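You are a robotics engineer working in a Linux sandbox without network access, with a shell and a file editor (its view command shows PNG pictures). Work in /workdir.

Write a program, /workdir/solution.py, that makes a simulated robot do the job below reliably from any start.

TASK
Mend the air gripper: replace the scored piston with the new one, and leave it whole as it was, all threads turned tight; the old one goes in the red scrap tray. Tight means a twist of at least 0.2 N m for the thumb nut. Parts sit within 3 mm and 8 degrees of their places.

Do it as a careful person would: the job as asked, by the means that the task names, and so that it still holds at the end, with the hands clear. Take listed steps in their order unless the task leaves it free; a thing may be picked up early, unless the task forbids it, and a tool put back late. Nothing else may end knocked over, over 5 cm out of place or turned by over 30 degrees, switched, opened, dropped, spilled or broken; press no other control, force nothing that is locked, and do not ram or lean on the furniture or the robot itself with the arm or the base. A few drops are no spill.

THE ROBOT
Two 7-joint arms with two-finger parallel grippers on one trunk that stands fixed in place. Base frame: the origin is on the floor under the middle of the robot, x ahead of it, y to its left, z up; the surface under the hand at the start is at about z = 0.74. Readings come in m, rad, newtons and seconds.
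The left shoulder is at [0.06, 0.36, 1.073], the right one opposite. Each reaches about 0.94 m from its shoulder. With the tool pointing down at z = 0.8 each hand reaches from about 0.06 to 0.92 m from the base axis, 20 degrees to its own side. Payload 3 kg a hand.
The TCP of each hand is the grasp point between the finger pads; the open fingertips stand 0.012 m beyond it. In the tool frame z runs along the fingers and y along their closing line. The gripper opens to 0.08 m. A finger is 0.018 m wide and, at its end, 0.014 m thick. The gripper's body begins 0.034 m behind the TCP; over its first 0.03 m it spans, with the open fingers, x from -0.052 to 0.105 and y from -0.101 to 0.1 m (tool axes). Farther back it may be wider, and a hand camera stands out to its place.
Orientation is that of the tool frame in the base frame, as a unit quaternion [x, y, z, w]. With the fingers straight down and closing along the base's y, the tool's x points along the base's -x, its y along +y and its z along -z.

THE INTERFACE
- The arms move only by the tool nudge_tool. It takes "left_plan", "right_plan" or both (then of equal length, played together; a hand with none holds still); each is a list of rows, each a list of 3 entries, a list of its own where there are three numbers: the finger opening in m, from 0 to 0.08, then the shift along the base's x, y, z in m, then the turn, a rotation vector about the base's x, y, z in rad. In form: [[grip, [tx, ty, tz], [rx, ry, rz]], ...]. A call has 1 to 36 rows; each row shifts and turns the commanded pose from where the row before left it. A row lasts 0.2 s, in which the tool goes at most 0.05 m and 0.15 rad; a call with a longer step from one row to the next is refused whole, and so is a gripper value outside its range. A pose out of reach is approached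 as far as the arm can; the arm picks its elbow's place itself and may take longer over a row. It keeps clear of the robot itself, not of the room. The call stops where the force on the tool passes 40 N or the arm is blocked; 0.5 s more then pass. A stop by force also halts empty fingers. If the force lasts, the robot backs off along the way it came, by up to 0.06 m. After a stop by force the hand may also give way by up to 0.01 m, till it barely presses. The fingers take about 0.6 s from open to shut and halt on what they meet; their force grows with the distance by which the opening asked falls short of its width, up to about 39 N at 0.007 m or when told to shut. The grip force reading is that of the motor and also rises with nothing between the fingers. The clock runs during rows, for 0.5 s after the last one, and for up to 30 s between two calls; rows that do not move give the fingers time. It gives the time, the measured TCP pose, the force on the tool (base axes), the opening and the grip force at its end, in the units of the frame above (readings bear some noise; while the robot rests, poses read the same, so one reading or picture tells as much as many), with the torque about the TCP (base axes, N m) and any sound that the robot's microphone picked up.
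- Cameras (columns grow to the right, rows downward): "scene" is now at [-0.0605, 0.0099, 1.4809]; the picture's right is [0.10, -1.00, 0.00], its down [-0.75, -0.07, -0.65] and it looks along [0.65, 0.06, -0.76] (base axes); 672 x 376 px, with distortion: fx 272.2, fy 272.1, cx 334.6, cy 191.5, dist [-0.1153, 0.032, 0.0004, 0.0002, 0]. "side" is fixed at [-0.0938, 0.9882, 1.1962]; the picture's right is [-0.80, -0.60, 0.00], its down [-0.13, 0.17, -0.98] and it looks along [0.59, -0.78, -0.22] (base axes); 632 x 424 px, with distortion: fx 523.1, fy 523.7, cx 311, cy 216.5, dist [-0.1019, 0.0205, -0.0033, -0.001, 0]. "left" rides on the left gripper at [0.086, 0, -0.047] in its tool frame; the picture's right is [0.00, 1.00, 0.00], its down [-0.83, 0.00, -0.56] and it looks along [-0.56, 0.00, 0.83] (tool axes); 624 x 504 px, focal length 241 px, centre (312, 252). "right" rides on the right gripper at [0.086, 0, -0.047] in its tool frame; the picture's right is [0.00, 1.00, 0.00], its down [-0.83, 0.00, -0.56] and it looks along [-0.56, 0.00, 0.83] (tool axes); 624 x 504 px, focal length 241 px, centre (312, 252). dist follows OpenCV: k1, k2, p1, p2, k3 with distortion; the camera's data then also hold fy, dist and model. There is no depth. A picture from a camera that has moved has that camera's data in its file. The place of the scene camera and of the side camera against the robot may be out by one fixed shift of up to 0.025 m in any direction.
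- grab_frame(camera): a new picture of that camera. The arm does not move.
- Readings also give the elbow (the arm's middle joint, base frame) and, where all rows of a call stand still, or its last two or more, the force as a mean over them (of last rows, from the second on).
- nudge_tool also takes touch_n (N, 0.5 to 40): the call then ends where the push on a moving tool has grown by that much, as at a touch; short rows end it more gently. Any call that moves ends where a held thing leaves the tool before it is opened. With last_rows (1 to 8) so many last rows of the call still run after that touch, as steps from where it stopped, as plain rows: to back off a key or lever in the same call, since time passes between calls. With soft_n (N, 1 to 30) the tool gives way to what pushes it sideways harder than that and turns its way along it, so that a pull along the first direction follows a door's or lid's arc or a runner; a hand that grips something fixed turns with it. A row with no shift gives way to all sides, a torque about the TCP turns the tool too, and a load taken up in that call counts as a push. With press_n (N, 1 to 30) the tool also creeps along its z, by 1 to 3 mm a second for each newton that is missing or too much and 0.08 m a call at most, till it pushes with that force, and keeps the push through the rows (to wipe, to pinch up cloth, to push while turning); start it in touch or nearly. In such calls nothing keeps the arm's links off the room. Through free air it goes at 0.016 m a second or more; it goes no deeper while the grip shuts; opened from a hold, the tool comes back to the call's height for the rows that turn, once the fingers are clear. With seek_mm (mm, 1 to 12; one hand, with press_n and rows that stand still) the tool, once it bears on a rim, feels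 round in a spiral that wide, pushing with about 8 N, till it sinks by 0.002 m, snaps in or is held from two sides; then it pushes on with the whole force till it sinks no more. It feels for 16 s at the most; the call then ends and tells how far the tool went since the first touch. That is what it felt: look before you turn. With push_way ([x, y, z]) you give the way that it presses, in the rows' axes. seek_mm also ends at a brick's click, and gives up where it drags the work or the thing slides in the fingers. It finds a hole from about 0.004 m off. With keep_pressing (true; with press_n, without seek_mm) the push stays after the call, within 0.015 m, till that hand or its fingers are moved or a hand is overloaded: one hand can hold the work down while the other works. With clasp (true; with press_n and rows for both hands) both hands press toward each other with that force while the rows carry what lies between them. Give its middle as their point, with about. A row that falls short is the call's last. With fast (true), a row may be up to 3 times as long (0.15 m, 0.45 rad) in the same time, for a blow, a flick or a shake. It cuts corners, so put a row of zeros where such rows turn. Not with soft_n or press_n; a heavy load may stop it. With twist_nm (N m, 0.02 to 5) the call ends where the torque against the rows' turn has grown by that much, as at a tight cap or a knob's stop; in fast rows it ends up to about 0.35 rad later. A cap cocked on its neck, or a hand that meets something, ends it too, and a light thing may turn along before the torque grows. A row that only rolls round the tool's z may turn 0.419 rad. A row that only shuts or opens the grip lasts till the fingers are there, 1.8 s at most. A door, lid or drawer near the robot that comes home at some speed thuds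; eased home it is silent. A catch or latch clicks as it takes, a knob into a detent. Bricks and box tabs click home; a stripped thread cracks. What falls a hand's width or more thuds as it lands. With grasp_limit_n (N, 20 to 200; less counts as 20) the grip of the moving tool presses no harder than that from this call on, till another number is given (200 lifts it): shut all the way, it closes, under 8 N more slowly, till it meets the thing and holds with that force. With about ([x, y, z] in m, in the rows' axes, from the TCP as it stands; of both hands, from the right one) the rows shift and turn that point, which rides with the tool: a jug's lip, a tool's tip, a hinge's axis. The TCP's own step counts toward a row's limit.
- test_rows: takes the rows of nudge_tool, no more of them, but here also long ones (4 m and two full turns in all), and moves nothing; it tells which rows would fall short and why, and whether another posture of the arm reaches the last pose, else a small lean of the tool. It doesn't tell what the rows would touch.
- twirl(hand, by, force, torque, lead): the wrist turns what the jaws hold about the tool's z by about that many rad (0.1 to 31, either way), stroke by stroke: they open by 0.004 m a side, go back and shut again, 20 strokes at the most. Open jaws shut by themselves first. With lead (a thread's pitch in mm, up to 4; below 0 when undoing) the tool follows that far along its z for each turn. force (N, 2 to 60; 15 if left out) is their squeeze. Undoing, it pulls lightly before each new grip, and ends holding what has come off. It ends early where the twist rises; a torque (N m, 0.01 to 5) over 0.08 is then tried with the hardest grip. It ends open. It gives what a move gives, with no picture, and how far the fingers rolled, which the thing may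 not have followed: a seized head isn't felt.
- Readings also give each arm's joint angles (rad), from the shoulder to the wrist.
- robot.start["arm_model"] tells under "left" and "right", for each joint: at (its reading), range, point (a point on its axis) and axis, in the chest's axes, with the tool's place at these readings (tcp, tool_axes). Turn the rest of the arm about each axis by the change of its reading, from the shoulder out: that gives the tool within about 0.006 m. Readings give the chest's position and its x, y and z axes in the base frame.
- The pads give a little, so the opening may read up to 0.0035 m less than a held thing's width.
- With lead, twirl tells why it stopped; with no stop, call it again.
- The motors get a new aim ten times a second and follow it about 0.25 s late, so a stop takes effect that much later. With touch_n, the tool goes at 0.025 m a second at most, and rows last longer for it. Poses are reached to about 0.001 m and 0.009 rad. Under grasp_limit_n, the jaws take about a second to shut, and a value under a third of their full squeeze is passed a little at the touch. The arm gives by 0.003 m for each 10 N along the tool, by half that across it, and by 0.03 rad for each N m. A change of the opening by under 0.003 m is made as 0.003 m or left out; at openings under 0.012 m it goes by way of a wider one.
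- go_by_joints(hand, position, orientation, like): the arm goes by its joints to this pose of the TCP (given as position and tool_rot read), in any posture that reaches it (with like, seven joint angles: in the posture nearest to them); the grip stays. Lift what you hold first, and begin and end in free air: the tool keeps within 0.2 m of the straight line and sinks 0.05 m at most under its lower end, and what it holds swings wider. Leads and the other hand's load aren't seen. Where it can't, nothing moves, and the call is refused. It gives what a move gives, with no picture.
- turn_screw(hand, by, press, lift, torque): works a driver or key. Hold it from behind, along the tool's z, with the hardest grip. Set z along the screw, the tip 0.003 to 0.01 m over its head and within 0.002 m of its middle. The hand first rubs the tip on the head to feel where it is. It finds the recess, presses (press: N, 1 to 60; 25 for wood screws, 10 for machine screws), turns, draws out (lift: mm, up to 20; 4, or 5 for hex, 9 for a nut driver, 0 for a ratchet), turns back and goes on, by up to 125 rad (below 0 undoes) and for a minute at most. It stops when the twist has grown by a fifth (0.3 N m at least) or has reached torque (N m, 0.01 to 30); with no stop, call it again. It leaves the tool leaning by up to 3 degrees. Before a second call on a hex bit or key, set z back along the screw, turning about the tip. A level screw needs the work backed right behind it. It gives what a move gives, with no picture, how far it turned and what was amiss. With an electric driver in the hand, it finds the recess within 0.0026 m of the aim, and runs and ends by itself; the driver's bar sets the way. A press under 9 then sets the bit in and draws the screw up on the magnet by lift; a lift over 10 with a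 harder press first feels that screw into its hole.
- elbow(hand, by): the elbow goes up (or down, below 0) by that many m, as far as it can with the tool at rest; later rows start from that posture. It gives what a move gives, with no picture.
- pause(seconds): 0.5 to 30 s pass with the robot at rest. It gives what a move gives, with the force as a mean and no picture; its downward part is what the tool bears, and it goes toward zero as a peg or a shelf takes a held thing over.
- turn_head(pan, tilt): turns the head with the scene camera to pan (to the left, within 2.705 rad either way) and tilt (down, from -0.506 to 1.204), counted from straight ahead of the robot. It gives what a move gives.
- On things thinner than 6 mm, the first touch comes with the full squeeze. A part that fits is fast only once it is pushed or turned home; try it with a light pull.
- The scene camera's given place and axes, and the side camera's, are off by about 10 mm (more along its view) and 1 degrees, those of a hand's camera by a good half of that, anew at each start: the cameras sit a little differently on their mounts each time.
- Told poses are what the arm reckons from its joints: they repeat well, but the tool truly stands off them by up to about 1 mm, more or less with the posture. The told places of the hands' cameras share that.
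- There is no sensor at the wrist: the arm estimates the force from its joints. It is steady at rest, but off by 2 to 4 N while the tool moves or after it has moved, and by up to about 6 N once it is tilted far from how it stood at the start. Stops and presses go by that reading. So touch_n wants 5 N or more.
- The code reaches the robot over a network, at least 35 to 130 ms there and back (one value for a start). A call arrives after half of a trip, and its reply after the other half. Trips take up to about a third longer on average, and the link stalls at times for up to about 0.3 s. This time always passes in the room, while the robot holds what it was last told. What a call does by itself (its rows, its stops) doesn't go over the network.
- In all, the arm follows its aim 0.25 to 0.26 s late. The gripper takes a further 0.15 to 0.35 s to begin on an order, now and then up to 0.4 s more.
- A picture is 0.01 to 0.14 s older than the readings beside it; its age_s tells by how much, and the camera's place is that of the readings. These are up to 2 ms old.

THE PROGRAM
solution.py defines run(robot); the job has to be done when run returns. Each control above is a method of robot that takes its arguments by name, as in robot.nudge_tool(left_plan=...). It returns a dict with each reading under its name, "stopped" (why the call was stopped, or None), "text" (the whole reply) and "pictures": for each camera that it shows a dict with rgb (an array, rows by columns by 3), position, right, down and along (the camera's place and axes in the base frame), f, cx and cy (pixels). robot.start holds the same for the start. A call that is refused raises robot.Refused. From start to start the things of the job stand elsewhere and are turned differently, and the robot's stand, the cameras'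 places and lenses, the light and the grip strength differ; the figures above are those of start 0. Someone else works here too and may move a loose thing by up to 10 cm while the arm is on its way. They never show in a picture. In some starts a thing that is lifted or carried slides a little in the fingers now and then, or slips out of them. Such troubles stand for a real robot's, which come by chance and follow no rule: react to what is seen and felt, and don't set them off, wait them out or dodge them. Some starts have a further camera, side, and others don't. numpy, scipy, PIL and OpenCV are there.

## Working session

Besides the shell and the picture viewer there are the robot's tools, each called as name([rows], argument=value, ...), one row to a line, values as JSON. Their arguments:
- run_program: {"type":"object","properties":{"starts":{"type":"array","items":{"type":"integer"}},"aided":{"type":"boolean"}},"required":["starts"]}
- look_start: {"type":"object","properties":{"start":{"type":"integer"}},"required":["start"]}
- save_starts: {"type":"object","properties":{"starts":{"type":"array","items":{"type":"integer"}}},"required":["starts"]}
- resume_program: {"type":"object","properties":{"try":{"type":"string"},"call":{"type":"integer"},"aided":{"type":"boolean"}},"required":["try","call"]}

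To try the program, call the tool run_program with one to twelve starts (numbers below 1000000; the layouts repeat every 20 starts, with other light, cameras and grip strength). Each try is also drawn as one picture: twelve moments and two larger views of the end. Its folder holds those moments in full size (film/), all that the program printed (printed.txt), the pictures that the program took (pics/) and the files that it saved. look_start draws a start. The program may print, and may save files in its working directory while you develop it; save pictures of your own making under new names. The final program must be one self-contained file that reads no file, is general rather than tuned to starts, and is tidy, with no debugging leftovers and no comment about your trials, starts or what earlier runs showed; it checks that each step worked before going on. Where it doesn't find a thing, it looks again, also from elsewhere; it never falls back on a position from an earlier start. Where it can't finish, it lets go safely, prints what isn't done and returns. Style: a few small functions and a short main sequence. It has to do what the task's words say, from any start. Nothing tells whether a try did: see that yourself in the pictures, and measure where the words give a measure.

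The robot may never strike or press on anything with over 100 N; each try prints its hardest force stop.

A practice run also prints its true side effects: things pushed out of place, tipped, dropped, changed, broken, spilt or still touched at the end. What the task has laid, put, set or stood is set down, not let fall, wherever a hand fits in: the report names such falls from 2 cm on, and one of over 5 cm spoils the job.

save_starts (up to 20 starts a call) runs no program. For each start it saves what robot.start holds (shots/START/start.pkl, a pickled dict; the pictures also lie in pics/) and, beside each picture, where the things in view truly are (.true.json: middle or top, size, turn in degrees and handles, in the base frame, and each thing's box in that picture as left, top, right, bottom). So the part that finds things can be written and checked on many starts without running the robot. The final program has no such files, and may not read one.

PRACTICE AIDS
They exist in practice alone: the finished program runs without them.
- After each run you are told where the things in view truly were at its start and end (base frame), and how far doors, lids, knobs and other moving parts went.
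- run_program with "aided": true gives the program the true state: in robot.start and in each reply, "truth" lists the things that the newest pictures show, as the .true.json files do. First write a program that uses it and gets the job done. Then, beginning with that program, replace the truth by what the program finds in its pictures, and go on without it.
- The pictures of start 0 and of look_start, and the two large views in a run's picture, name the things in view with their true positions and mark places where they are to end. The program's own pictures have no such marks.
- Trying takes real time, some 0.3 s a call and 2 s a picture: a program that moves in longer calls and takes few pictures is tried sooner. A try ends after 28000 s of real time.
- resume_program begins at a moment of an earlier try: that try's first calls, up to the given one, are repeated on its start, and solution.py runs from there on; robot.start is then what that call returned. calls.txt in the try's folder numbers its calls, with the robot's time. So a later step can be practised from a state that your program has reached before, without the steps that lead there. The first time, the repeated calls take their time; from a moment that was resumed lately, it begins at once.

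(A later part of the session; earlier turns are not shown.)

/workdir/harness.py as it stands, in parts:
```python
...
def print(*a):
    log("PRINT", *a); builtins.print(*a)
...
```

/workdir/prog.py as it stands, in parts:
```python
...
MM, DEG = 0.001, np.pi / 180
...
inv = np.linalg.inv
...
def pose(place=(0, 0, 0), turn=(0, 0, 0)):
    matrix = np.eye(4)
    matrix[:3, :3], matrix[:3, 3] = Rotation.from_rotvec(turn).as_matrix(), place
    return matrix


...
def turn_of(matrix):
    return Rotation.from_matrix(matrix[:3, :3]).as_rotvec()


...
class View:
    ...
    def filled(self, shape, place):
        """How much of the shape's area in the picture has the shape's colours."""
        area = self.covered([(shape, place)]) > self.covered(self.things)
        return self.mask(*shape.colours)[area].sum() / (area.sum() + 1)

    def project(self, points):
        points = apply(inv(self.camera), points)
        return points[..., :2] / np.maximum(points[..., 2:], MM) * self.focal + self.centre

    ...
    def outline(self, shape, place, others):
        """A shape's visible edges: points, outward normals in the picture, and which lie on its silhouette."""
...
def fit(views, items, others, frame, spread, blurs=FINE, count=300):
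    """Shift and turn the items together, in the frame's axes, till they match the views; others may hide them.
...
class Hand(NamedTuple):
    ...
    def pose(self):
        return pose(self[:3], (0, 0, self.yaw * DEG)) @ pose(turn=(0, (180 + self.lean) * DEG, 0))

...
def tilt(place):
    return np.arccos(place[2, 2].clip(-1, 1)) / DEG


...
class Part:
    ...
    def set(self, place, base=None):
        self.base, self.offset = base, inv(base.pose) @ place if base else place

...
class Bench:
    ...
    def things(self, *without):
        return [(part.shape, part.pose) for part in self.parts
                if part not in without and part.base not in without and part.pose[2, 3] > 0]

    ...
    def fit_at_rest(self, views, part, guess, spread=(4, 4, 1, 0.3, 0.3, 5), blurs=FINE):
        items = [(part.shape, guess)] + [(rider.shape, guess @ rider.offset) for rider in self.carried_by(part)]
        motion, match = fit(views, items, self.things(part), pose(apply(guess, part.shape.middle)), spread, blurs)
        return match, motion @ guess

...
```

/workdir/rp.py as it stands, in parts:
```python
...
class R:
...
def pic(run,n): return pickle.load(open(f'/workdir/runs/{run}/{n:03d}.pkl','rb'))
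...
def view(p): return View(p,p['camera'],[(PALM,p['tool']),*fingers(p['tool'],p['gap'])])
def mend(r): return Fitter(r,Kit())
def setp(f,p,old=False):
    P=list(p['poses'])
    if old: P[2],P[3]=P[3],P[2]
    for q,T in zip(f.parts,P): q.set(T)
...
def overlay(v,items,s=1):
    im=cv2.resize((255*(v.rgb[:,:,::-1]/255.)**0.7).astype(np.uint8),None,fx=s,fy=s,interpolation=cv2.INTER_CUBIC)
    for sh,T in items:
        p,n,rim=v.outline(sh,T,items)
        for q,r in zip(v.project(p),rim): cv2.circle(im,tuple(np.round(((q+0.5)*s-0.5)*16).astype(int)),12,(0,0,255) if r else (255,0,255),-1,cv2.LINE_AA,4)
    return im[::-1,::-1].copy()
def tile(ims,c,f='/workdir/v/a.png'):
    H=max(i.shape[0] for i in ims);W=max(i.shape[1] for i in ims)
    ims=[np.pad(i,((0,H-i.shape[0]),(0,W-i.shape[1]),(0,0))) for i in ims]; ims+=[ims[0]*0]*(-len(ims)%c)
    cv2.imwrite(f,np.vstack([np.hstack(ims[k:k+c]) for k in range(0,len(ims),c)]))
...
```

View /workdir/v/a.png

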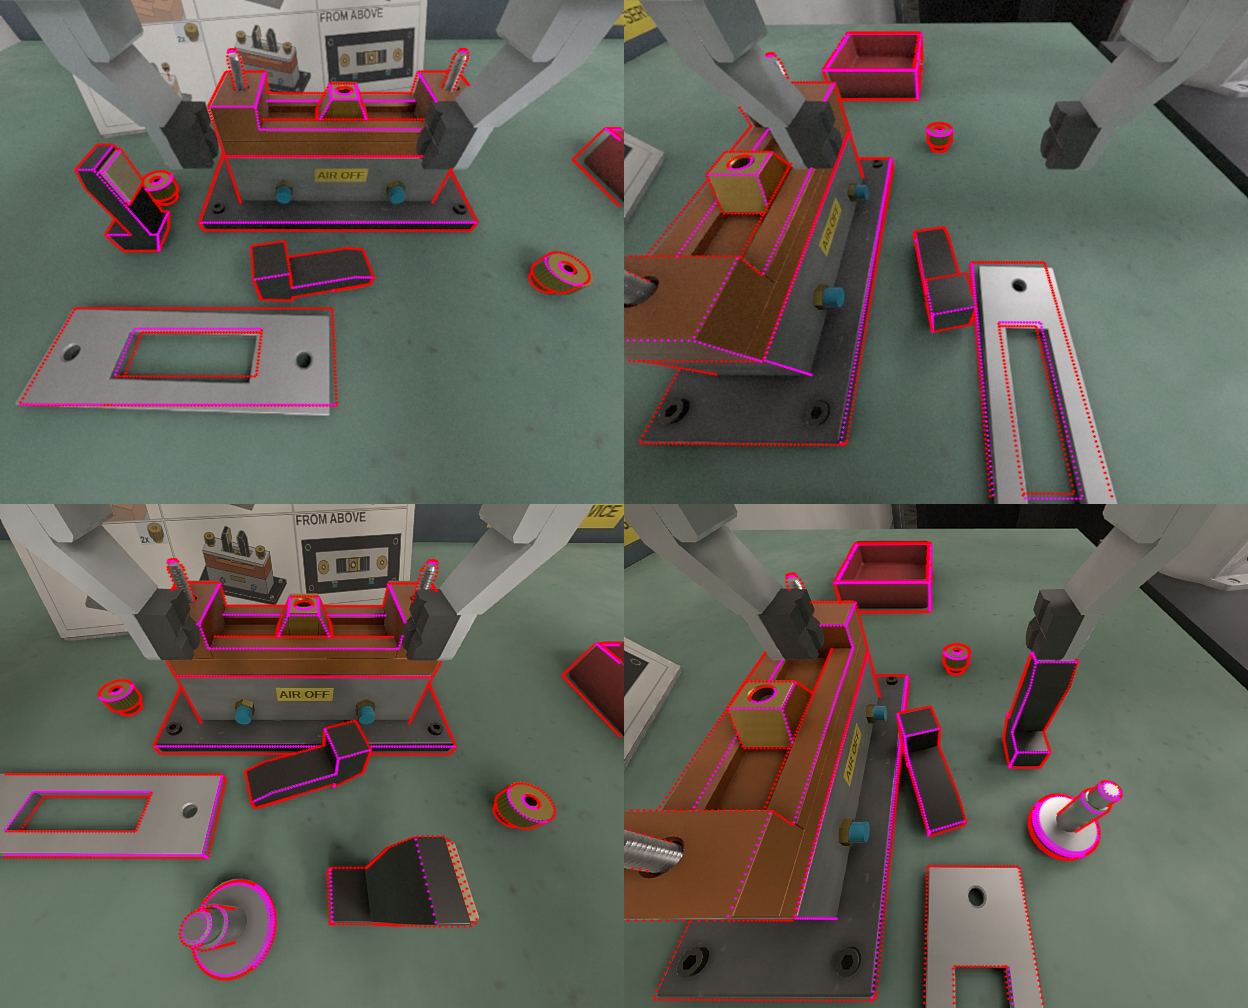

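```bash
cd /workdir; grep -v '^   pic' runs/017_start26/log.txt | awk '/BRING cover/{n++} n>0' | grep -v '^    \. .*[0-9]  $' | grep -v "^  examine \|  lowered ok\|changed by as muc" | cut -c1-200 | head -110
```

```text
BRING cover plate -> None t=422.5 c229 wall=945
  fit 0.87 moved 1.7 cover plate at [620 -49 833] h-0 t0 ERR [-0.3 1.4 -1.1] true y-90.0 t0
  examined -> True cover plate at [620 -49 833] h-0 t0 ERR [-0.3 1.4 -1.1] true y-90.0 t0
    . c244 t=443.9 l p=[565.1 84.9 905.1] e=[55.1 -65.1 142.0] y-90 l-0 F=[1 -2 2] Mz=0.12 gap=1.0  STOP stopped in row 6 (left hand): the held thing left the tool; the comman
PRINT Trying again: the left hand was stopped on its way, or has lost its load.
  fit 0.27 moved 2.6 cover plate at [567 17 896] h1 t0 ERR [95.2 63.2 144.0] true y-94.0 t12
  fit 0.93 moved 15.7 cover plate at [471 -44 746] h-5 t0 ERR [-1.4 2.0 -5.5] true y-94.0 t12
  anyhow 0.71 cover plate at [471 -44 746] h-5 t0 ERR [-1.4 2.0 -5.5] true y-94.0 t12
  examined -> True cover plate at [471 -44 746] h-5 t0 ERR [-1.4 2.0 -5.5] true y-94.0 t12
BRING jaw -> None t=454.6 c253 wall=1007
  fit 0.66 moved 0.7 jaw at [620 -19 847] h1 t0 ERR [-0.3 1.2 -0.3] true y90.0 t0
  examined -> True jaw at [620 -19 847] h1 t0 ERR [-0.3 1.2 -0.3] true y90.0 t0
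  hold ok 1.46 vs 1.46 by 0.0 jaw at [539 96 789] h0 t0 ERR [0.3 1.0 -0.8] true y90.0 t0
  fit 0.80 moved 0.7 jaw at [540 96 778] h0 t0 ERR [-0.2 0.5 -0.5] true y90.0 t0
  examined -> True jaw at [540 96 779] h0 t0 ERR [-0.2 0.6 0.0] true y90.0 t0
BRING jaw -> None t=495.8 c280 wall=1078
  fit 0.71 moved 1.1 jaw at [620 -80 846] h-180 t0 ERR [-0.1 0.7 -0.9] true y-90.0 t0
  examined -> True jaw at [620 -80 846] h-180 t0 ERR [-0.1 0.6 -0.9] true y-90.0 t0
  hold ok 1.38 vs 1.40 by 0.0 jaw at [470 -166 789] h180 t0 ERR [-0.1 0.9 -0.9] true y-90.0 t0
  fit 0.73 moved 1.5 jaw at [470 -166 778] h179 t0 ERR [0.4 0.9 -1.3] true y-90.0 t0
  examined -> True jaw at [470 -166 779] h179 t0 ERR [0.3 0.7 0.0] true y-90.0 t0
BRING guide plate -> None t=533.6 c307 wall=1146
  fit 0.71 moved 1.8 guide plate at [620 -49 811] h-0 t0 ERR [-0.1 0.5 -1.7] true y-90.0 t0
  examined -> True guide plate at [620 -49 811] h-0 t0 ERR [-0.2 0.5 -1.7] true y-90.0 t0
  hold SLID 1.00 vs 1.18 by 23.0 guide plate at [360 -49 764] h0 t25 ERR [0.2 0.7 -4.8] true y-90.0 t0
    . c327 t=565.8 l p=[468.4 154.6 784.2] e=[-1.6 -5.4 16.2] y-90 l-25 F=[1 -2 -4] Mz=0.02 gap=53.8  STOP stopped in row 12 (left hand): the force on the tool passed its limit 
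PRINT Trying again: the left hand was stopped on its way, or has lost its load.
  fit 0.34 moved 4.8 guide plate at [466 150 776] h0 t0 ERR [-2.9 1.6 19.0] true y-90.0 t0
  fit 0.48 moved 0.6 guide plate at [468 147 766] h0 t10 ERR [-0.8 -0.6 9.1] true y-90.0 t0
  anyhow 0.47 guide plate at [468 147 766] h0 t10 ERR [-0.8 -0.6 9.1] true y-90.0 t0
  examined -> True guide plate at [468 147 766] h0 t10 ERR [-0.8 -0.6 9.1] true y-90.0 t0
  hold SLID 0.65 vs 1.22 by 9.3 guide plate at [360 -51 757] h0 t0 ERR [0.2 -0.2 -0.6] true y-90.0 t1
  hold ok 1.18 vs 1.18 by 0.0 guide plate at [380 -82 768] h0 t0 ERR [0.2 0.5 0.1] true y-90.0 t0
  fit 0.66 moved 2.1 guide plate at [381 -81 755] h0 t0 ERR [0.5 1.0 -2.0] true y-90.0 t0
  examined -> True guide plate at [381 -81 757] h0 t0 ERR [0.5 1.0 0.0] true y-90.0 t0
BRING scored piston -> scrap tray t=619.4 c361 wall=1342
  fit 0.71 moved 1.0 scrap tray at [610 -392 757] h-1 t0 ERR [-0.5 -1.9 -0.5] true y-90.0 t0
  examined -> True scrap tray at [610 -392 758] h-1 t0 ERR [-0.4 -1.9 0.5] true y-90.0 t0
  fit 0.64 moved 1.1 scored piston at [620 -50 793] h1 t0 ERR [-0.4 0.4 -0.8] true y-90.0 t0
  examined -> True scored piston at [620 -50 793] h-0 t0 ERR [-0.4 0.4 -0.8] true y-90.0 t0
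  hold ok 0.84 vs 0.90 by 0.0 scored piston at [610 -392 784] h0 t0 ERR [0.5 0.4 -1.0] true y-89.0 t0
    . c390 t=677.1 r p=[610.3 -391.2 789.0] e=[0.7 0.2 8.9] y-90 l-0 F=[-0 -2 0] Mz=-0.01 gap=13.1  STOP stopped in row 11 (right hand): the force on the tool changed by as mu
  fit 0.72 moved 0.9 scrap tray at [610 -392 757] h-1 t0 ERR [-0.3 -1.9 -0.4] true y-90.0 t0
  examined -> True scrap tray at [610 -392 758] h-1 t0 ERR [-0.3 -1.9 0.5] true y-90.0 t0
  fit 0.57 moved 1.3 scored piston at [610 -393 773] h1 t0 ERR [-0.2 -0.8 -1.0] true y-89.0 t0
  examined -> True scored piston at [610 -393 773] h0 t0 ERR [-0.3 -0.8 -1.0] true y-89.0 t0
BRING new piston -> air gripper t=698.4 c407 wall=1462
  fit 0.66 moved 0.8 new piston at [439 32 770] h1 t0 ERR [-0.2 1.3 -0.2] true y-68.0 t0
  examined -> True new piston at [439 32 770] h0 t0 ERR [-0.3 1.2 0.0] true y-68.0 t0
  hold ok 1.03 vs 1.03 by 0.0 new piston at [621 -49 835] h0 t0 ERR [0.6 1.6 -0.5] true y-72.0 t0
  lowered BLOCKED short 28.9
  SEEK to [619.5 -49.0 809.2] stopped in row 2 (left hand): it sank and bears again, or is held from two sides; the commanded pose is now th
  fit 0.63 moved 1.5 new piston at [620 -49 793] h-1 t0 ERR [0.9 1.1 -1.5] true y-73.0 t0
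  examined -> True new piston at [620 -49 793] h0 t0 ERR [0.9 1.1 -1.5] true y-73.0 t0
BRING guide plate -> air gripper t=752.0 c437 wall=1555
  fit 0.65 moved 2.1 guide plate at [381 -80 755] h0 t0 ERR [0.6 1.8 -2.0] true y-90.0 t0
  examined -> True guide plate at [381 -80 757] h0 t0 ERR [0.6 1.8 0.0] true y-90.0 t0
  hold SLID 1.05 vs 1.12 by 21.2 guide plate at [621 -50 876] h-0 t23 ERR [0.8 0.6 -1.3] true y-90.0 t0
  hold SLID 0.70 vs 0.88 by 7.9 guide plate at [470 146 771] h0 t6 ERR [-0.9 -1.4 1.0] true y-90.0 t9
  hold ok 0.89 vs 0.91 by 0.0 guide plate at [360 85 769] h0 t0 ERR [0.4 -1.8 1.6] true y-90.0 t2
  fit 0.59 moved 7.8 guide plate at [354 88 757] h-0 t0 ERR [0.5 1.7 -0.1] true y-90.0 t0
  fit 0.65 moved 1.9 guide plate at [353 88 755] h-0 t0 ERR [0.4 1.5 -1.9] true y-90.0 t0
  anyhow 0.66 guide plate at [353 88 755] h-0 t0 ERR [0.4 1.5 -1.9] true y-90.0 t0
  examined -> True guide plate at [353 88 757] h-0 t0 ERR [0.4 1.5 0.0] true y-90.0 t0
  hold ok 1.08 vs 1.08 by 0.0 guide plate at [620 -50 877] h-0 t0 ERR [-0.2 1.4 -0.1] true y-90.0 t0
  lowered BLOCKED short 19.5
  SEEK to [620.4 -49.5 811.3] None
  fit 0.70 moved 1.7 guide plate at [620 -49 811] h1 t0 ERR [-0.2 0.9 -1.8] true y-89.0 t0
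  examined -> True guide plate at [620 -49 811] h1 t0 ERR [-0.2 0.9 -1.8] true y-89.0 t0
BRING wedge -> air gripper t=862.8 c495 wall=1806
  fit 0.40 moved 12.2 wedge at [619 -37 819] h1 t0 ERR [0.2 -25.4 2.1] true y-89.0 t0
  fit 0.86 moved 0.1 wedge at [619 -2 815] h-179 t178 ERR [0.5 9.5 -1.6] true y-89.0 t0
  anyhow 0.85 wedge at [619 -2 815] h-179 t178 ERR [0.5 9.5 -1.6] true y-89.0 t0
  examined -> True wedge at [619 -2 815] h-179 t178 ERR [0.5 9.5 -1.6] true y-89.0 t0
PRINT Trying again: there is no room to grasp the wedge.
  fit 0.88 moved 0.3 wedge at [619 -3 815] h-179 t178 ERR [0.3 9.3 -1.6] true y-89.0 t0
  examined -> True wedge at [619 -3 815] h-179 t178 ERR [0.3 9.3 -1.6] true y-89.0 t0
PRINT Trying again: there is no room to grasp the wedge.
  fit 0.87 moved 0.4 wedge at [619 -3 816] h-179 t178 ERR [0.3 9.3 -1.1] true y-89.0 t0
  examined -> True wedge at [619 -3 816] h-179 t178 ERR [0.3 9.3 -1.1] true y-89.0 t0
PRINT Trying again: there is no room to grasp the wedge.
  fit 0.88 moved 0.4 wedge at [619 -2 816] h-179 t177 ERR [0.1 9.6 -0.9] true y-89.0 t0
  examined -> True wedge at [619 -2 816] h-179 t177 ERR [0.1 9.6 -0.9] true y-89.0 t0
PRINT Trying again: there is no room to grasp the wedge.
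  fit 0.88 moved 0.4 wedge at [619 -3 816] h-179 t178 ERR [0.2 9.5 -1.2] true y-89.0 t0
  examined -> True wedge at [619 -3 816] h-179 t178 ERR [0.2 9.5 -1.2] true y-89.0 t0
PRINT Trying again: there is no room to grasp the wedge.
  fit 0.89 moved 0.1 wedge at [619 -3 816] h-179 t178 ERR [0.3 9.4 -1.2] true y-89.0 t0
  examined -> True wedge at [619 -3 816] h-179 t178 ERR [0.3 9.4 -1.2] true y-89.0 t0
PRINT Trying again: there is no room to grasp the wedge.
  fit 0.87 moved 0.3 wedge at [619 -3 816] h-179 t178 ERR [0.3 9.2 -1.5] true y-89.0 t0
  examined -> True wedge at [619 -3 816] h-179 t178 ERR [0.3 9.2 -1.5] true y-89.0 t0
PRINT Trying again: there is no room to grasp the wedge.
  fit 0.87 moved 0.1 wedge at [619 -3 815] h-179 t177 ERR [0.3 9.2 -1.5] true y-89.0 t0
  examined -> True wedge at [619 -3 815] h-179 t177 ERR [0.3 9.2 -1.5] true y-89.0 t0
PRINT Trying again: there is no room to grasp the wedge.
PRINT The air gripper is not mended: the wedge is not in its place.
END 951.5 calls 561 wall 1935 cpu 89
```

```bash
cd /workdir; grep -B1 "hold SLID\|BRING wedge" runs/017_start26/log.txt | grep pic; grep -A6 "BRING wedge" runs/017_start26/log.txt | grep pic; cat > t21.py <<'EOF'
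from rp import *
ims=[]
run='017_start26'
f=mend(R(26))
for k in map(int,sys.argv[1:]):
    p=pic(run,k); setp(f,p); v=view(p); ims.append(overlay(v,[(f.parts[4].shape,f.parts[4].pose)]))
    print(k,[(t['name'],np.round(np.array(t['centre'])*1000),t['yaw'],t['tilt']) for t in p['truth'] if t['name'] in('guide plate','brass wedge')])
tile(ims,2)
EOF
```

```text
   pic 36 c324
   pic 39 c346
   pic 59 c454
   pic 60 c459
   pic 67 c499
   pic 68 c503
```

```bash
cd /workdir; timeout 200 python3 t21.py 36 59 60 67
```

```text
36 [('guide plate', array([360., -50., 769.]), -90.0, 0), ('brass wedge', array([360., -50., 772.]), -90.0, 0)]
59 [('guide plate', array([620., -51., 877.]), -90.0, 0), ('brass wedge', array([620., -30., 880.]), -90.0, 0)]
60 [('guide plate', array([471., 147., 770.]), -90.0, 9), ('brass wedge', array([470., 185., 767.]), -89.0, 9)]
67 [('guide plate', array([620., -50., 813.]), -89.0, 0), ('brass wedge', array([619., -12., 817.]), -89.0, 0)]
```

View /workdir/v/a.png

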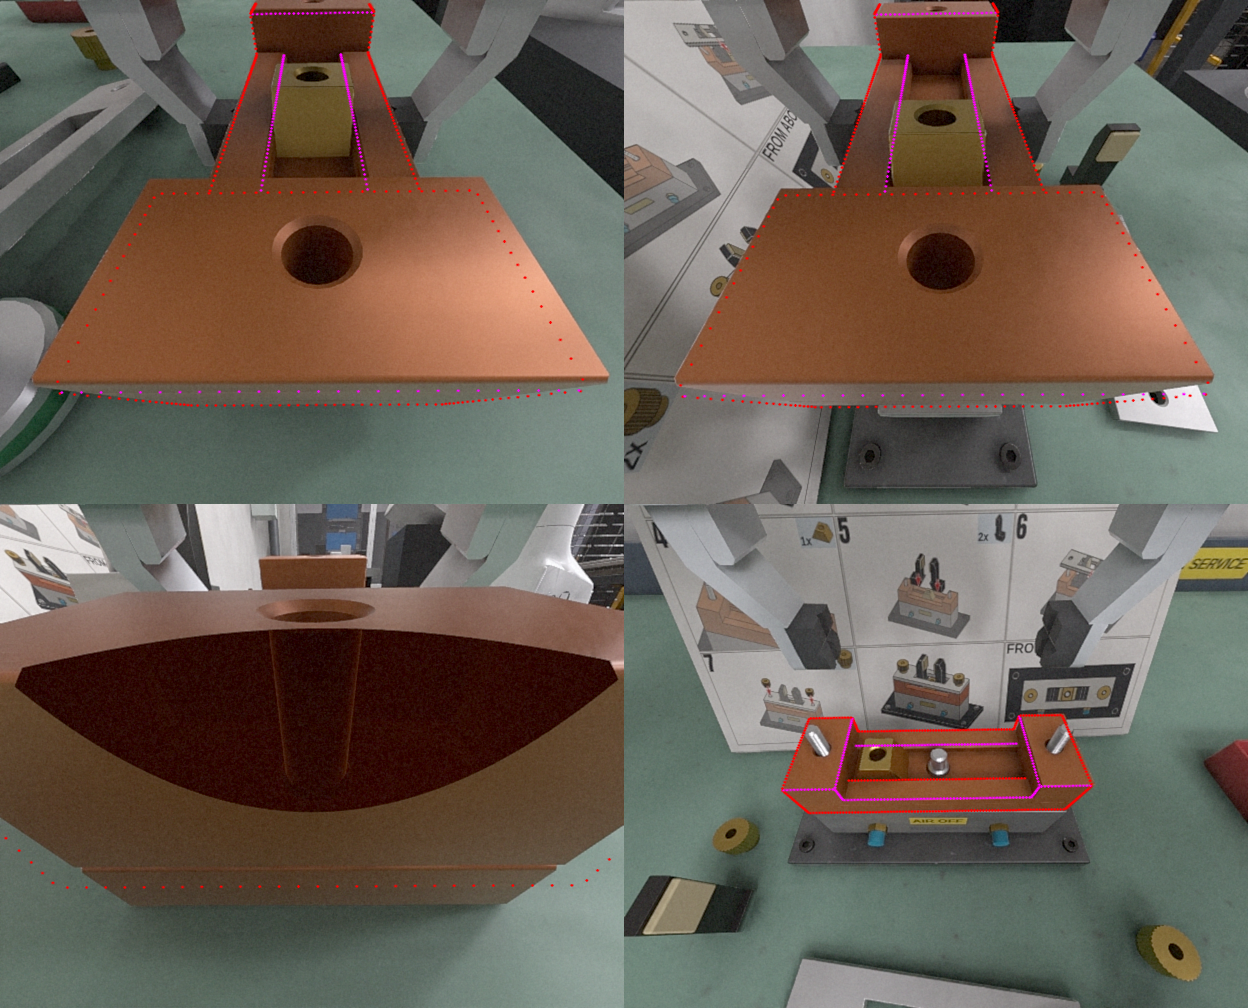

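```bash
cd /workdir; cat t16.py; cat > t22.py <<'EOF'
from rp import *
run='017_start26'
f=mend(R(26)); g=f.parts[4]; w=f.parts[5]
ims=[]
for k in (36,59):
    p=pic(run,k); setp(f,p); v=view(p); w.set(w.pose,g); T=p['tool']; off=inv(T)@g.pose
    for sw in range(-40,41,10):
        guess=T@pose(turn=(0,sw*DEG,0))@off
        m,s=fit([v],[(g.shape,guess)],f.things(g),T,(3,0.3,4,0,5,0))
        d=inv(T)@m@guess@inv(off)
        print(k,sw,f'{s:.2f} {v.filled(g.shape,m@guess):.2f}',d[:3,3]*1000,turn_of(d)/DEG,len(v.outline(g.shape,m@guess,f.things(g))[0]))
        if sw in(0,-20,20): ims.append(overlay(v,[(g.shape,m@guess)]))
tile(ims,3)
vs=[view(pic(run,k)) for k in (67,68)]; setp(f,pic(run,68))
for T in (pose((.619,-.012,.8085)),pose((.619,-.002,.8235),(np.pi,0,0))):
    for _ in range(3):
        s,P=f.fit_at_rest(vs,w,T,(2,2,2,2,2,2)); print(round(s,2),P[:3,3]*1000,tilt(P),[len(v.outline(w.shape,P,f.things(w))[0]) for v in vs])
EOF
timeout 300 python3 t22.py
```

```text
from rp import *
f=mend(R(0)); rng=np.random.default_rng(1); arm=f.arms[0]; arm.holds=lambda:True
import prog
F=[]; o=prog.fit
def spy(*a,**k):
    r=o(*a,**k); F.append(r[1]+0.6*a[0][0].filled(a[1][0][0],r[0]@a[1][0][1])); return r
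prog.fit=spy
for run in sys.argv[1:]:
    k=0
    for n in range(1,count(run)+1):
        p=pic(run,n)
        if not 0.01<p['gap']<0.06: continue
        setp(f,p,1); part=min(f.parts[2:],key=lambda q:np.linalg.norm(apply(q.pose,q.grip)-p['tool'][:3,3])); v=view(p)
        if part.name=='new piston': k+=1
        if k>2: break
        T=part.pose
        if T[2,3]<0.745 or part.apart(T,f.parts[0].pose@part.seat)<0.005 or np.linalg.norm(err(p,part,T)[0])>2: continue
        arm.pose=p['tool']; f.look=lambda a:v; out=[]
        for M in (pose(),pose(),pose((0,0,-0.004)),pose(turn=(0,14*DEG,0)),pose(turn=(0,-14*DEG,0)),pose(turn=(0,-30*DEG,0))):
            part.set(arm.pose@M@inv(arm.pose)@T,arm); s=f.has_slid(arm,part)
            out.append(f"{'S' if s else '-'} {F[-1]:.2f}/{max(F[-10:-1]):.2f} {part.apart(part.pose,T)*1000:4.1f} t{tilt(part.pose):2.0f}")
        print(run[4:],n,f"{part.name:14}",' | '.join(out),flush=True)
36 -40 0.27 0.70 [-1.88  0.07  1.  ] [  0.   -34.05   0.  ] 296
36 -30 0.27 0.70 [-1.87  0.05  1.  ] [ -0.   -34.04   0.  ] 296
36 -20 0.52 0.80 [-4.01 -0.1  -1.61] [-0.   0.8  0. ] 430
36 -10 0.57 0.75 [-0.17 -0.01 -1.81] [-0.    0.67 -0.  ] 432
36 0 0.57 0.75 [-0.18 -0.01 -1.7 ] [-0.    0.72  0.  ] 432
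36 10 0.67 0.47 [ -2.96  -0.08 -10.97] [-0.   10.36  0.  ] 312
36 20 0.64 0.47 [ -2.89   0.1  -11.  ] [-0.   10.36  0.  ] 312
36 30 0.85 0.47 [0.84 0.01 3.21] [ 0.   25.36 -0.  ] 275
36 40 0.37 0.15 [-2.21 -0.07  4.94] [ 0.   38.59 -0.  ] 329
59 -40 0.25 0.67 [ 1.95 -0.   -5.93] [ -0.   -40.83   0.  ] 272
59 -30 0.24 0.68 [-1.76 -0.02  3.  ] [ -0.   -35.49   0.  ] 300
59 -20 0.60 0.75 [-0.59 -0.15  0.3 ] [-0.    0.87  0.  ] 448
59 -10 0.61 0.75 [-0.62 -0.07  0.34] [-0.    0.88 -0.  ] 448
59 0 0.60 0.75 [-0.59 -0.1   0.39] [-0.    0.95 -0.  ] 453
59 10 0.59 0.75 [-0.7  -0.09  0.5 ] [-0.    0.98 -0.  ] 460
59 20 0.47 0.62 [-4.62  0.07 -1.38] [-0.    6.21 -0.  ] 463
59 30 0.85 0.44 [-0.94  0.21  2.73] [ 0.   22.39 -0.  ] 271
59 40 0.35 0.15 [-2.23  0.06  9.4 ] [-0.   40.57  0.  ] 328
0.71 [619.7  -11.4  805.95] 1.1611921407878005 [121, 91]
0.69 [619.79 -11.63 806.21] 0.23184217697362794 [134, 104]
0.69 [619.84 -11.19 806.07] 1.2941639652761592 [122, 92]
0.86 [619.61  -2.7  823.43] 179.55017012607274 [63, 51]
0.86 [619.64  -2.67 823.44] 179.58216882601317 [63, 51]
0.86 [619.65  -2.7  823.43] 179.5448384461525 [63, 51]
```

View /workdir/v/a.png

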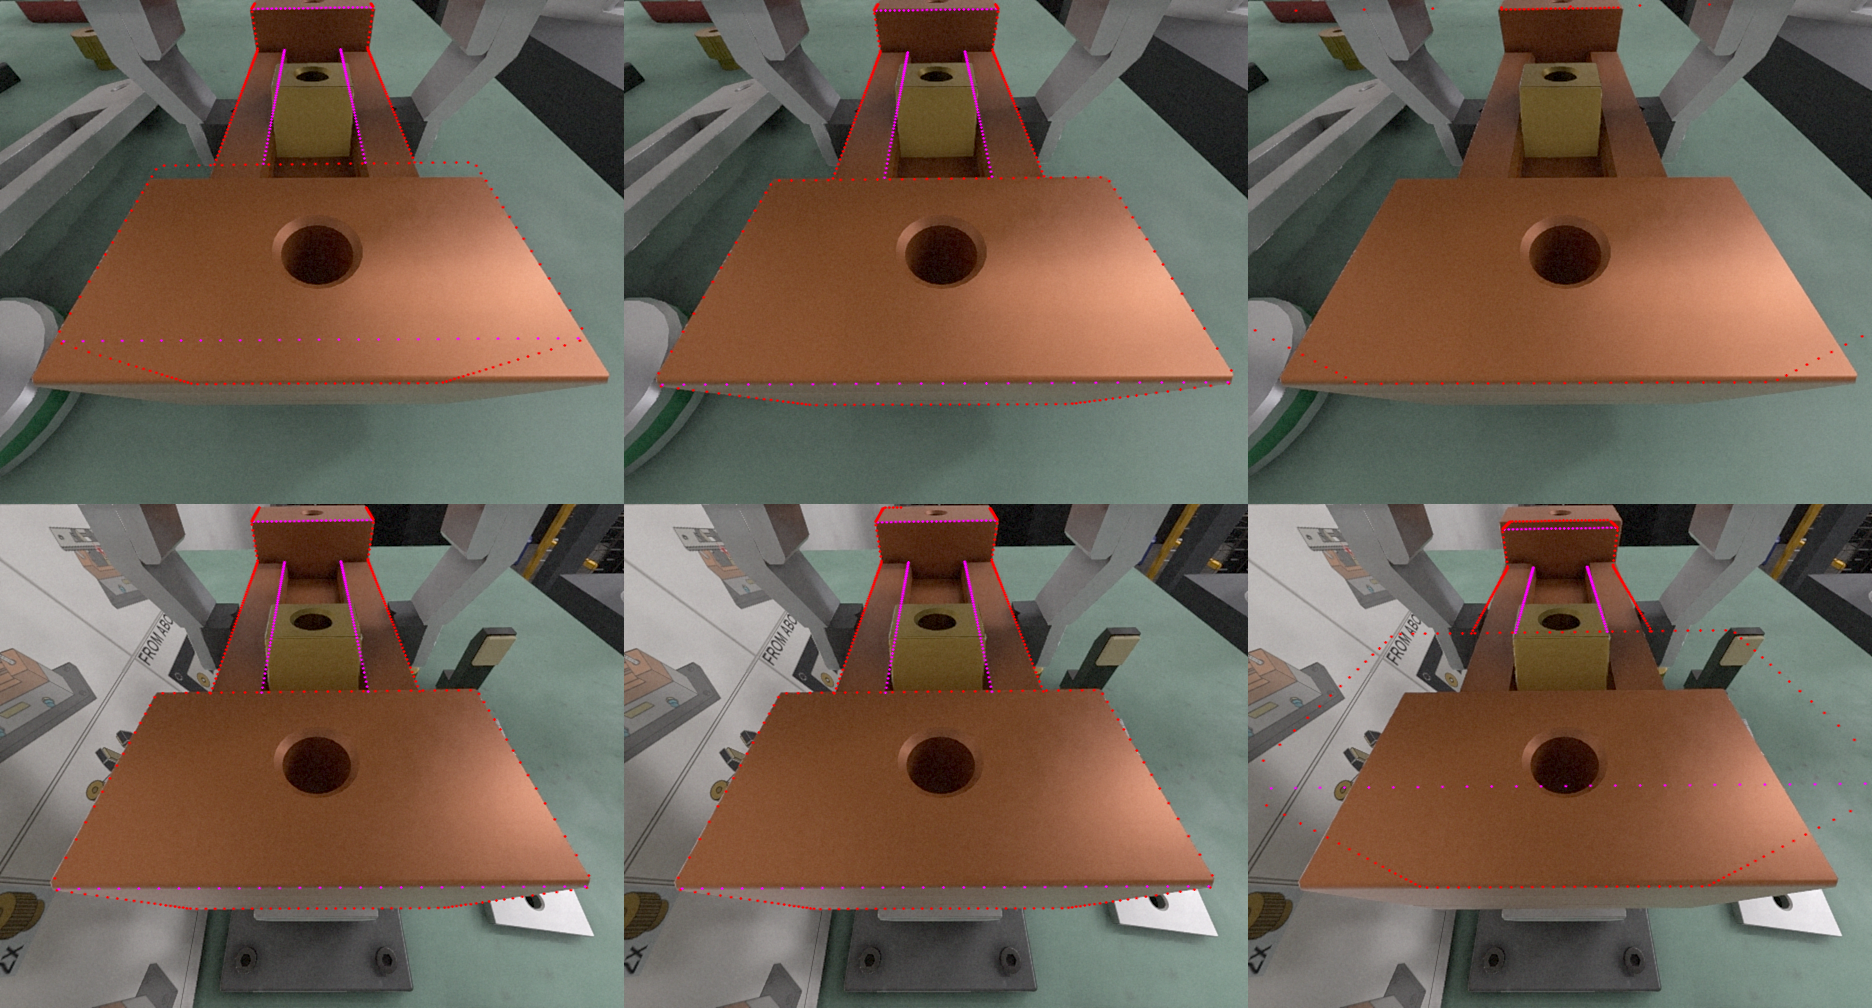

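```bash
cd /workdir; cat > t23.py <<'EOF'
from rp import *
run='017_start26'
f=mend(R(26)); g=f.parts[4]; w=f.parts[5]
ims=[]
for k in (36,59):
    p=pic(run,k); setp(f,p); v=view(p); w.set(w.pose,g); T=p['tool']; off=inv(T)@g.pose
    guess=T@pose(turn=(0,30*DEG,0))@off
    m,s=fit([v],[(g.shape,guess)],f.things(g),T,(3,0.3,4,0,5,0))
    print(s,len(v.outline(g.shape,m@guess,f.things(g)+[(g.shape,m@guess)])[0]))
    ims.append(overlay(v,[(g.shape,m@guess)]))
vs=[view(pic(run,k)) for k in (67,68)]; setp(f,pic(run,68))
for T in (pose((.619,-.012,.8085)),pose((.619,-.002,.8235),(np.pi,0,0))):
    s,P=f.fit_at_rest(vs,w,T,(2,2,2,2,2,2))
    o=[]
    for v in vs:
        v.things=v.things+f.things(w); im=overlay(v,[(w.shape,P)],3); c=(np.array(im.shape[1::-1])-v.project(np.array([.619,-.012,.817]))*3).astype(int)
        o.append(im[c[1]-125:c[1]+125,c[0]-312:c[0]+312])
    ims.append(np.vstack(o))
tile(ims,2)
EOF
timeout 300 python3 t23.py
```

```text
0.9605842065306553 33
0.8320467268136976 36
```

View /workdir/v/a.png

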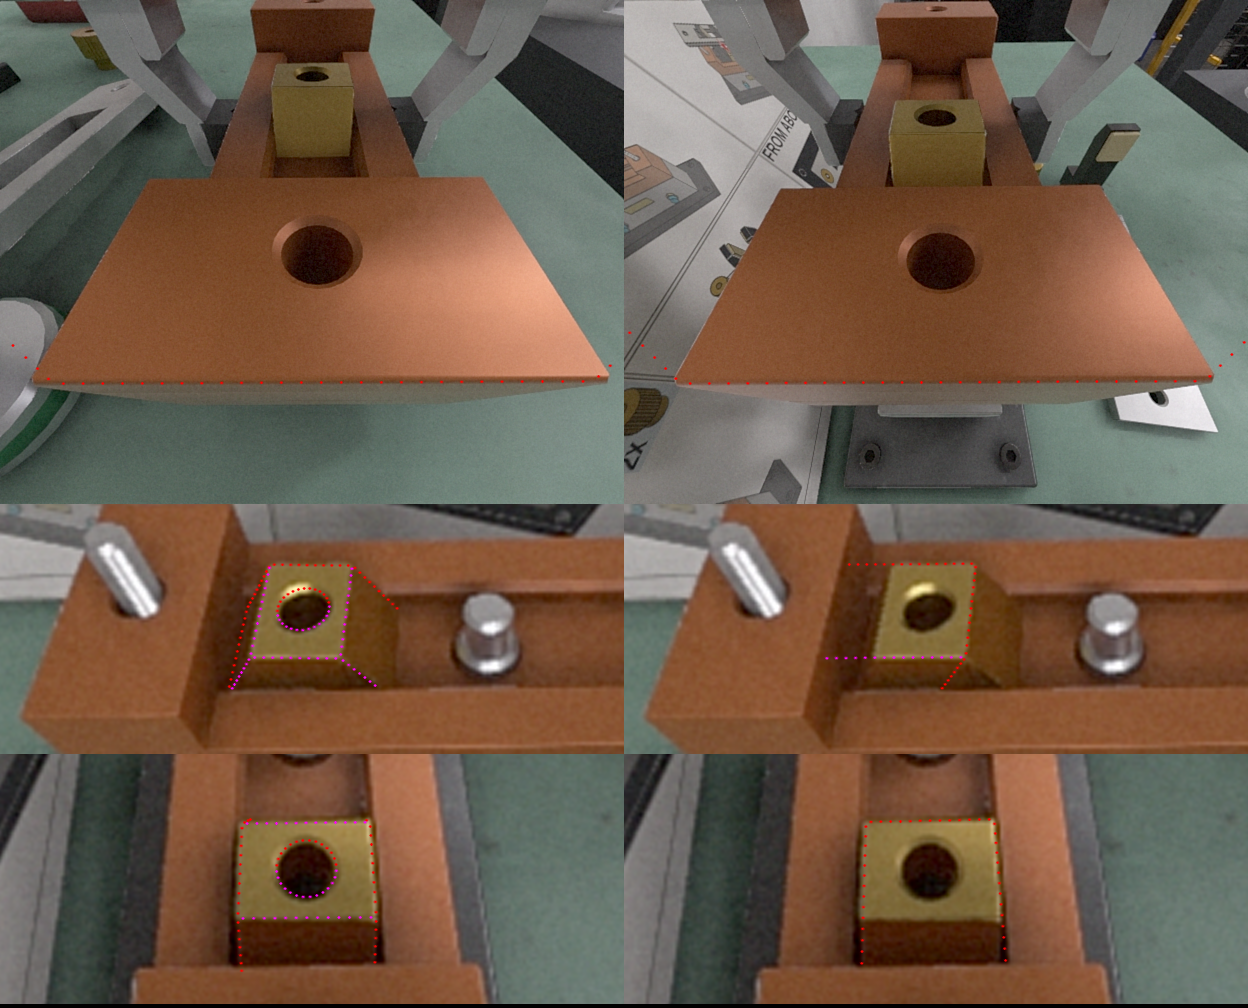

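```bash
cd /workdir; grep -v '^   pic' runs/017_start27/log.txt | awk '/BRING guide/{n++} n>0' | cut -c1-200 | head -42; grep -h "hold SLID" runs/017_*/log.txt | cut -c1-150; grep -c "hold " runs/017_*/log.txt | tr '\n' ' '
```

```text
BRING guide plate -> None t=541.0 c310 wall=1085
  examine guide plate [621 50 813]
    . c312 t=545.0 l p=[620.3 50.5 939.4] e=[-0.2 0.1 -0.4] y0 l0 F=[0 0 -1] Mz=-0.07 gap=79.8  
    . c316 t=549.8 l p=[620.5 50.8 939.5] e=[-0.0 0.4 -0.3] y-90 l0 F=[-0 0 0] Mz=0.06 gap=79.8  
  fit 0.71 moved 1.2 guide plate at [620 50 812] h1 t0 ERR [0.0 0.5 -0.8] true y-89.0 t0
  examined -> True guide plate at [620 50 812] h1 t0 ERR [0.0 0.5 -0.8] true y-89.0 t0
    . c320 t=553.6 l p=[620.2 49.9 847.4] e=[0.2 -0.6 -0.3] y-89 l0 F=[-1 1 1] Mz=0.08 gap=73.8  
    . c321 t=555.9 l p=[619.5 50.5 811.2] e=[-0.5 0.0 0.5] y-89 l0 F=[-0 -0 0] Mz=0.04 gap=73.8  
    . c322 t=557.8 l p=[620.3 50.5 810.8] e=[0.3 0.0 0.1] y-89 l0 F=[-1 2 2] Mz=-0.09 gap=54.0  
    . c324 t=561.7 l p=[620.1 50.1 875.2] e=[0.1 -0.4 -0.4] y-89 l0 F=[0 1 -8] Mz=-0.18 gap=54.0  
    . c325 t=565.1 l p=[619.8 330.4 766.1] e=[-0.2 0.4 0.5] y-90 l-0 F=[0 0 -6] Mz=-0.04 gap=54.0  
  hold SLID 0.96 vs 1.03 by 19.3 guide plate at [620 330 766] h0 t21 ERR [-0.3 0.8 -1.6] true y-90.0 t0
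    . c329 t=569.6 l p=[620.0 329.8 795.2] e=[-0.0 -0.2 0.1] y-90 l-0 F=[0 1 -7] Mz=-0.24 gap=54.0  
    . c330 t=571.0 l p=[620.3 329.9 768.5] e=[0.3 -0.1 2.5] y-90 l-21 F=[2 -3 0] Mz=-0.05 gap=53.7  
  hold SLID 0.41 vs 0.78 by 9.0 guide plate at [620 328 772] h-0 t7 ERR [0.3 -0.0 1.5] true y-90.0 t9
    . c334 t=574.9 l p=[619.4 330.0 772.7] e=[-0.6 0.0 -2.5] y-90 l-21 F=[0 0 -8] Mz=-0.18 gap=54.0  
    . c335 t=576.1 l p=[619.9 371.0 763.5] e=[-0.1 1.0 -1.5] y-90 l-11 F=[-0 1 -7] Mz=-0.15 gap=54.0  
  hold SLID 0.63 vs 0.80 by 2.2 guide plate at [620 366 765] h0 t1 ERR [-0.3 -1.9 -0.2] true y-90.0 t1
PRINT Trying again: the guide plate could not be set down as planned.
    . c338 t=580.3 l p=[620.0 370.3 755.4] e=[-0.0 0.3 140.4] y-90 l-11 F=[1 0 -7] Mz=0.14 gap=54.0  STOP stopped in row 8 (left hand): the force on the tool changed by as much
    . c339 t=581.7 l p=[620.2 370.2 755.6] e=[0.2 -0.1 0.2] y-90 l-12 F=[0 0 -0] Mz=0.08 gap=73.8  
  examine guide plate [620 367 757]
    . c341 t=585.5 l p=[619.1 366.2 883.8] e=[-0.7 -0.7 0.0] y0 l0 F=[-1 1 -2] Mz=-0.10 gap=79.8  
    . c345 t=590.3 l p=[620.5 366.6 883.3] e=[0.7 -0.3 -0.5] y-90 l0 F=[0 0 -2] Mz=0.08 gap=79.8  
  fit 0.73 moved 2.4 guide plate at [620 369 756] h0 t0 ERR [0.1 0.7 -1.5] true y-90.0 t0
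  examined -> True guide plate at [620 369 757] h0 t0 ERR [0.2 0.7 0.0] true y-90.0 t0
BRING scored piston -> scrap tray t=591.4 c347 wall=1195
  examine scrap tray [610 -290 758]
    . c348 t=595.5 l p=[379.0 520.1 1100.1] e=[-1.0 0.1 0.1] y0 l0 F=[0 -0 -2] Mz=-0.03 gap=79.8  
    . c350 t=598.6 r p=[609.4 -290.0 876.7] e=[-0.4 0.1 -0.8] y0 l0 F=[-2 -1 0] Mz=-0.03 gap=80.1  
    . c354 t=603.6 r p=[609.4 -290.3 878.1] e=[-0.4 -0.2 0.6] y-90 l0 F=[-1 -0 1] Mz=0.05 gap=80.1  
  fit 0.71 moved 0.9 scrap tray at [610 -290 757] h-0 t0 ERR [-0.3 -0.5 -0.2] true y-90.0 t0
  examined -> True scrap tray at [610 -290 758] h-0 t0 ERR [-0.3 -0.4 0.5] true y-90.0 t0
  examine scored piston [621 50 794]
    . c357 t=609.8 r p=[381.2 -519.9 1099.8] e=[1.2 0.1 -0.2] y0 l0 F=[-2 -2 -0] Mz=0.00 gap=80.1  
    . c359 t=614.7 l p=[620.0 52.2 884.1] e=[-0.5 1.8 -0.1] y0 l0 F=[0 -0 0] Mz=-0.11 gap=79.8  
    . c363 t=620.3 l p=[620.8 49.8 883.8] e=[0.3 -0.6 -0.4] y-90 l0 F=[-1 1 -1] Mz=-0.09 gap=79.8  
  fit 0.65 moved 0.8 scored piston at [620 50 793] h1 t0 ERR [0.2 0.5 -0.7] true y-90.0 t0
  examined -> True scored piston at [620 50 793] h-0 t0 ERR [0.2 0.5 -0.7] true y-90.0 t0
    . c366 t=626.0 l p=[379.8 518.6 1099.4] e=[-0.2 -1.4 -0.6] y0 l0 F=[0 0 0] Mz=-0.17 gap=79.8  
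    . c368 t=631.7 r p=[619.5 50.0 844.6] e=[-0.7 -0.5 -0.1] y-90 l0 F=[-2 0 1] Mz=0.10 gap=33.0  
    . c369 t=633.9 r p=[620.0 50.4 808.8] e=[-0.2 -0.1 -0.1] y-90 l0 F=[-2 0 0] Mz=0.12 gap=33.0  
  hold SLID 0.42 vs 0.66 by 43.7 cover plate at [621 95 938] h0 t32 ERR [20.7 -91.0 39.2] true y-90.0 t1
  hold SLID 0.51 vs 0.86 by 34.6 cover plate at [510 196 786] h-0 t30 ERR [19.3 -96.9 22.6] true y-90.0 t13
  hold SLID 0.74 vs 1.06 by 10.5 cover plate at [620 106 896] h-0 t11 ERR [-0.5 -22.3 -4.0] true y-89.0 t9
  hold SLID 1.00 vs 1.18 by 23.0 guide plate at [360 -49 764] h0 t25 ERR [0.2 0.7 -4.8] true y-90.0 t0
  hold SLID 0.65 vs 1.22 by 9.3 guide plate at [360 -51 757] h0 t0 ERR [0.2 -0.2 -0.6] true y-90.0 t1
  hold SLID 1.05 vs 1.12 by 21.2 guide plate at [621 -50 876] h-0 t23 ERR [0.8 0.6 -1.3] true y-90.0 t0
  hold SLID 0.70 vs 0.88 by 7.9 guide plate at [470 146 771] h0 t6 ERR [-0.9 -1.4 1.0] true y-90.0 t9
  hold SLID 0.96 vs 1.03 by 19.3 guide plate at [620 330 766] h0 t21 ERR [-0.3 0.8 -1.6] true y-90.0 t0
  hold SLID 0.41 vs 0.78 by 9.0 guide plate at [620 328 772] h-0 t7 ERR [0.3 -0.0 1.5] true y-90.0 t9
  hold SLID 0.63 vs 0.80 by 2.2 guide plate at [620 366 765] h0 t1 ERR [-0.3 -1.9 -0.2] true y-90.0 t1
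  hold SLID 1.06 vs 1.47 by 9.9 guide plate at [620 53 870] h-0 t9 ERR [0.8 2.7 -7.0] true y-90.0 t0
  hold SLID 0.72 vs 1.09 by 10.0 guide plate at [620 49 885] h0 t9 ERR [-0.1 -0.2 0.7] true y-90.0 t9
runs/017_start20/log.txt:14 runs/017_start21/log.txt:19 runs/017_start22/log.txt:15 runs/017_start23/log.txt:6 runs/017_start24/log.txt:15 runs/017_start25/log.txt:14 runs/017_start26/log.txt:13 runs/017_start27/log.txt:22 runs/017_start28/log.txt:4 runs/017_start29/log.txt:4 runs/017_start30/log.txt:14 runs/017_start31/log.txt:16 
```

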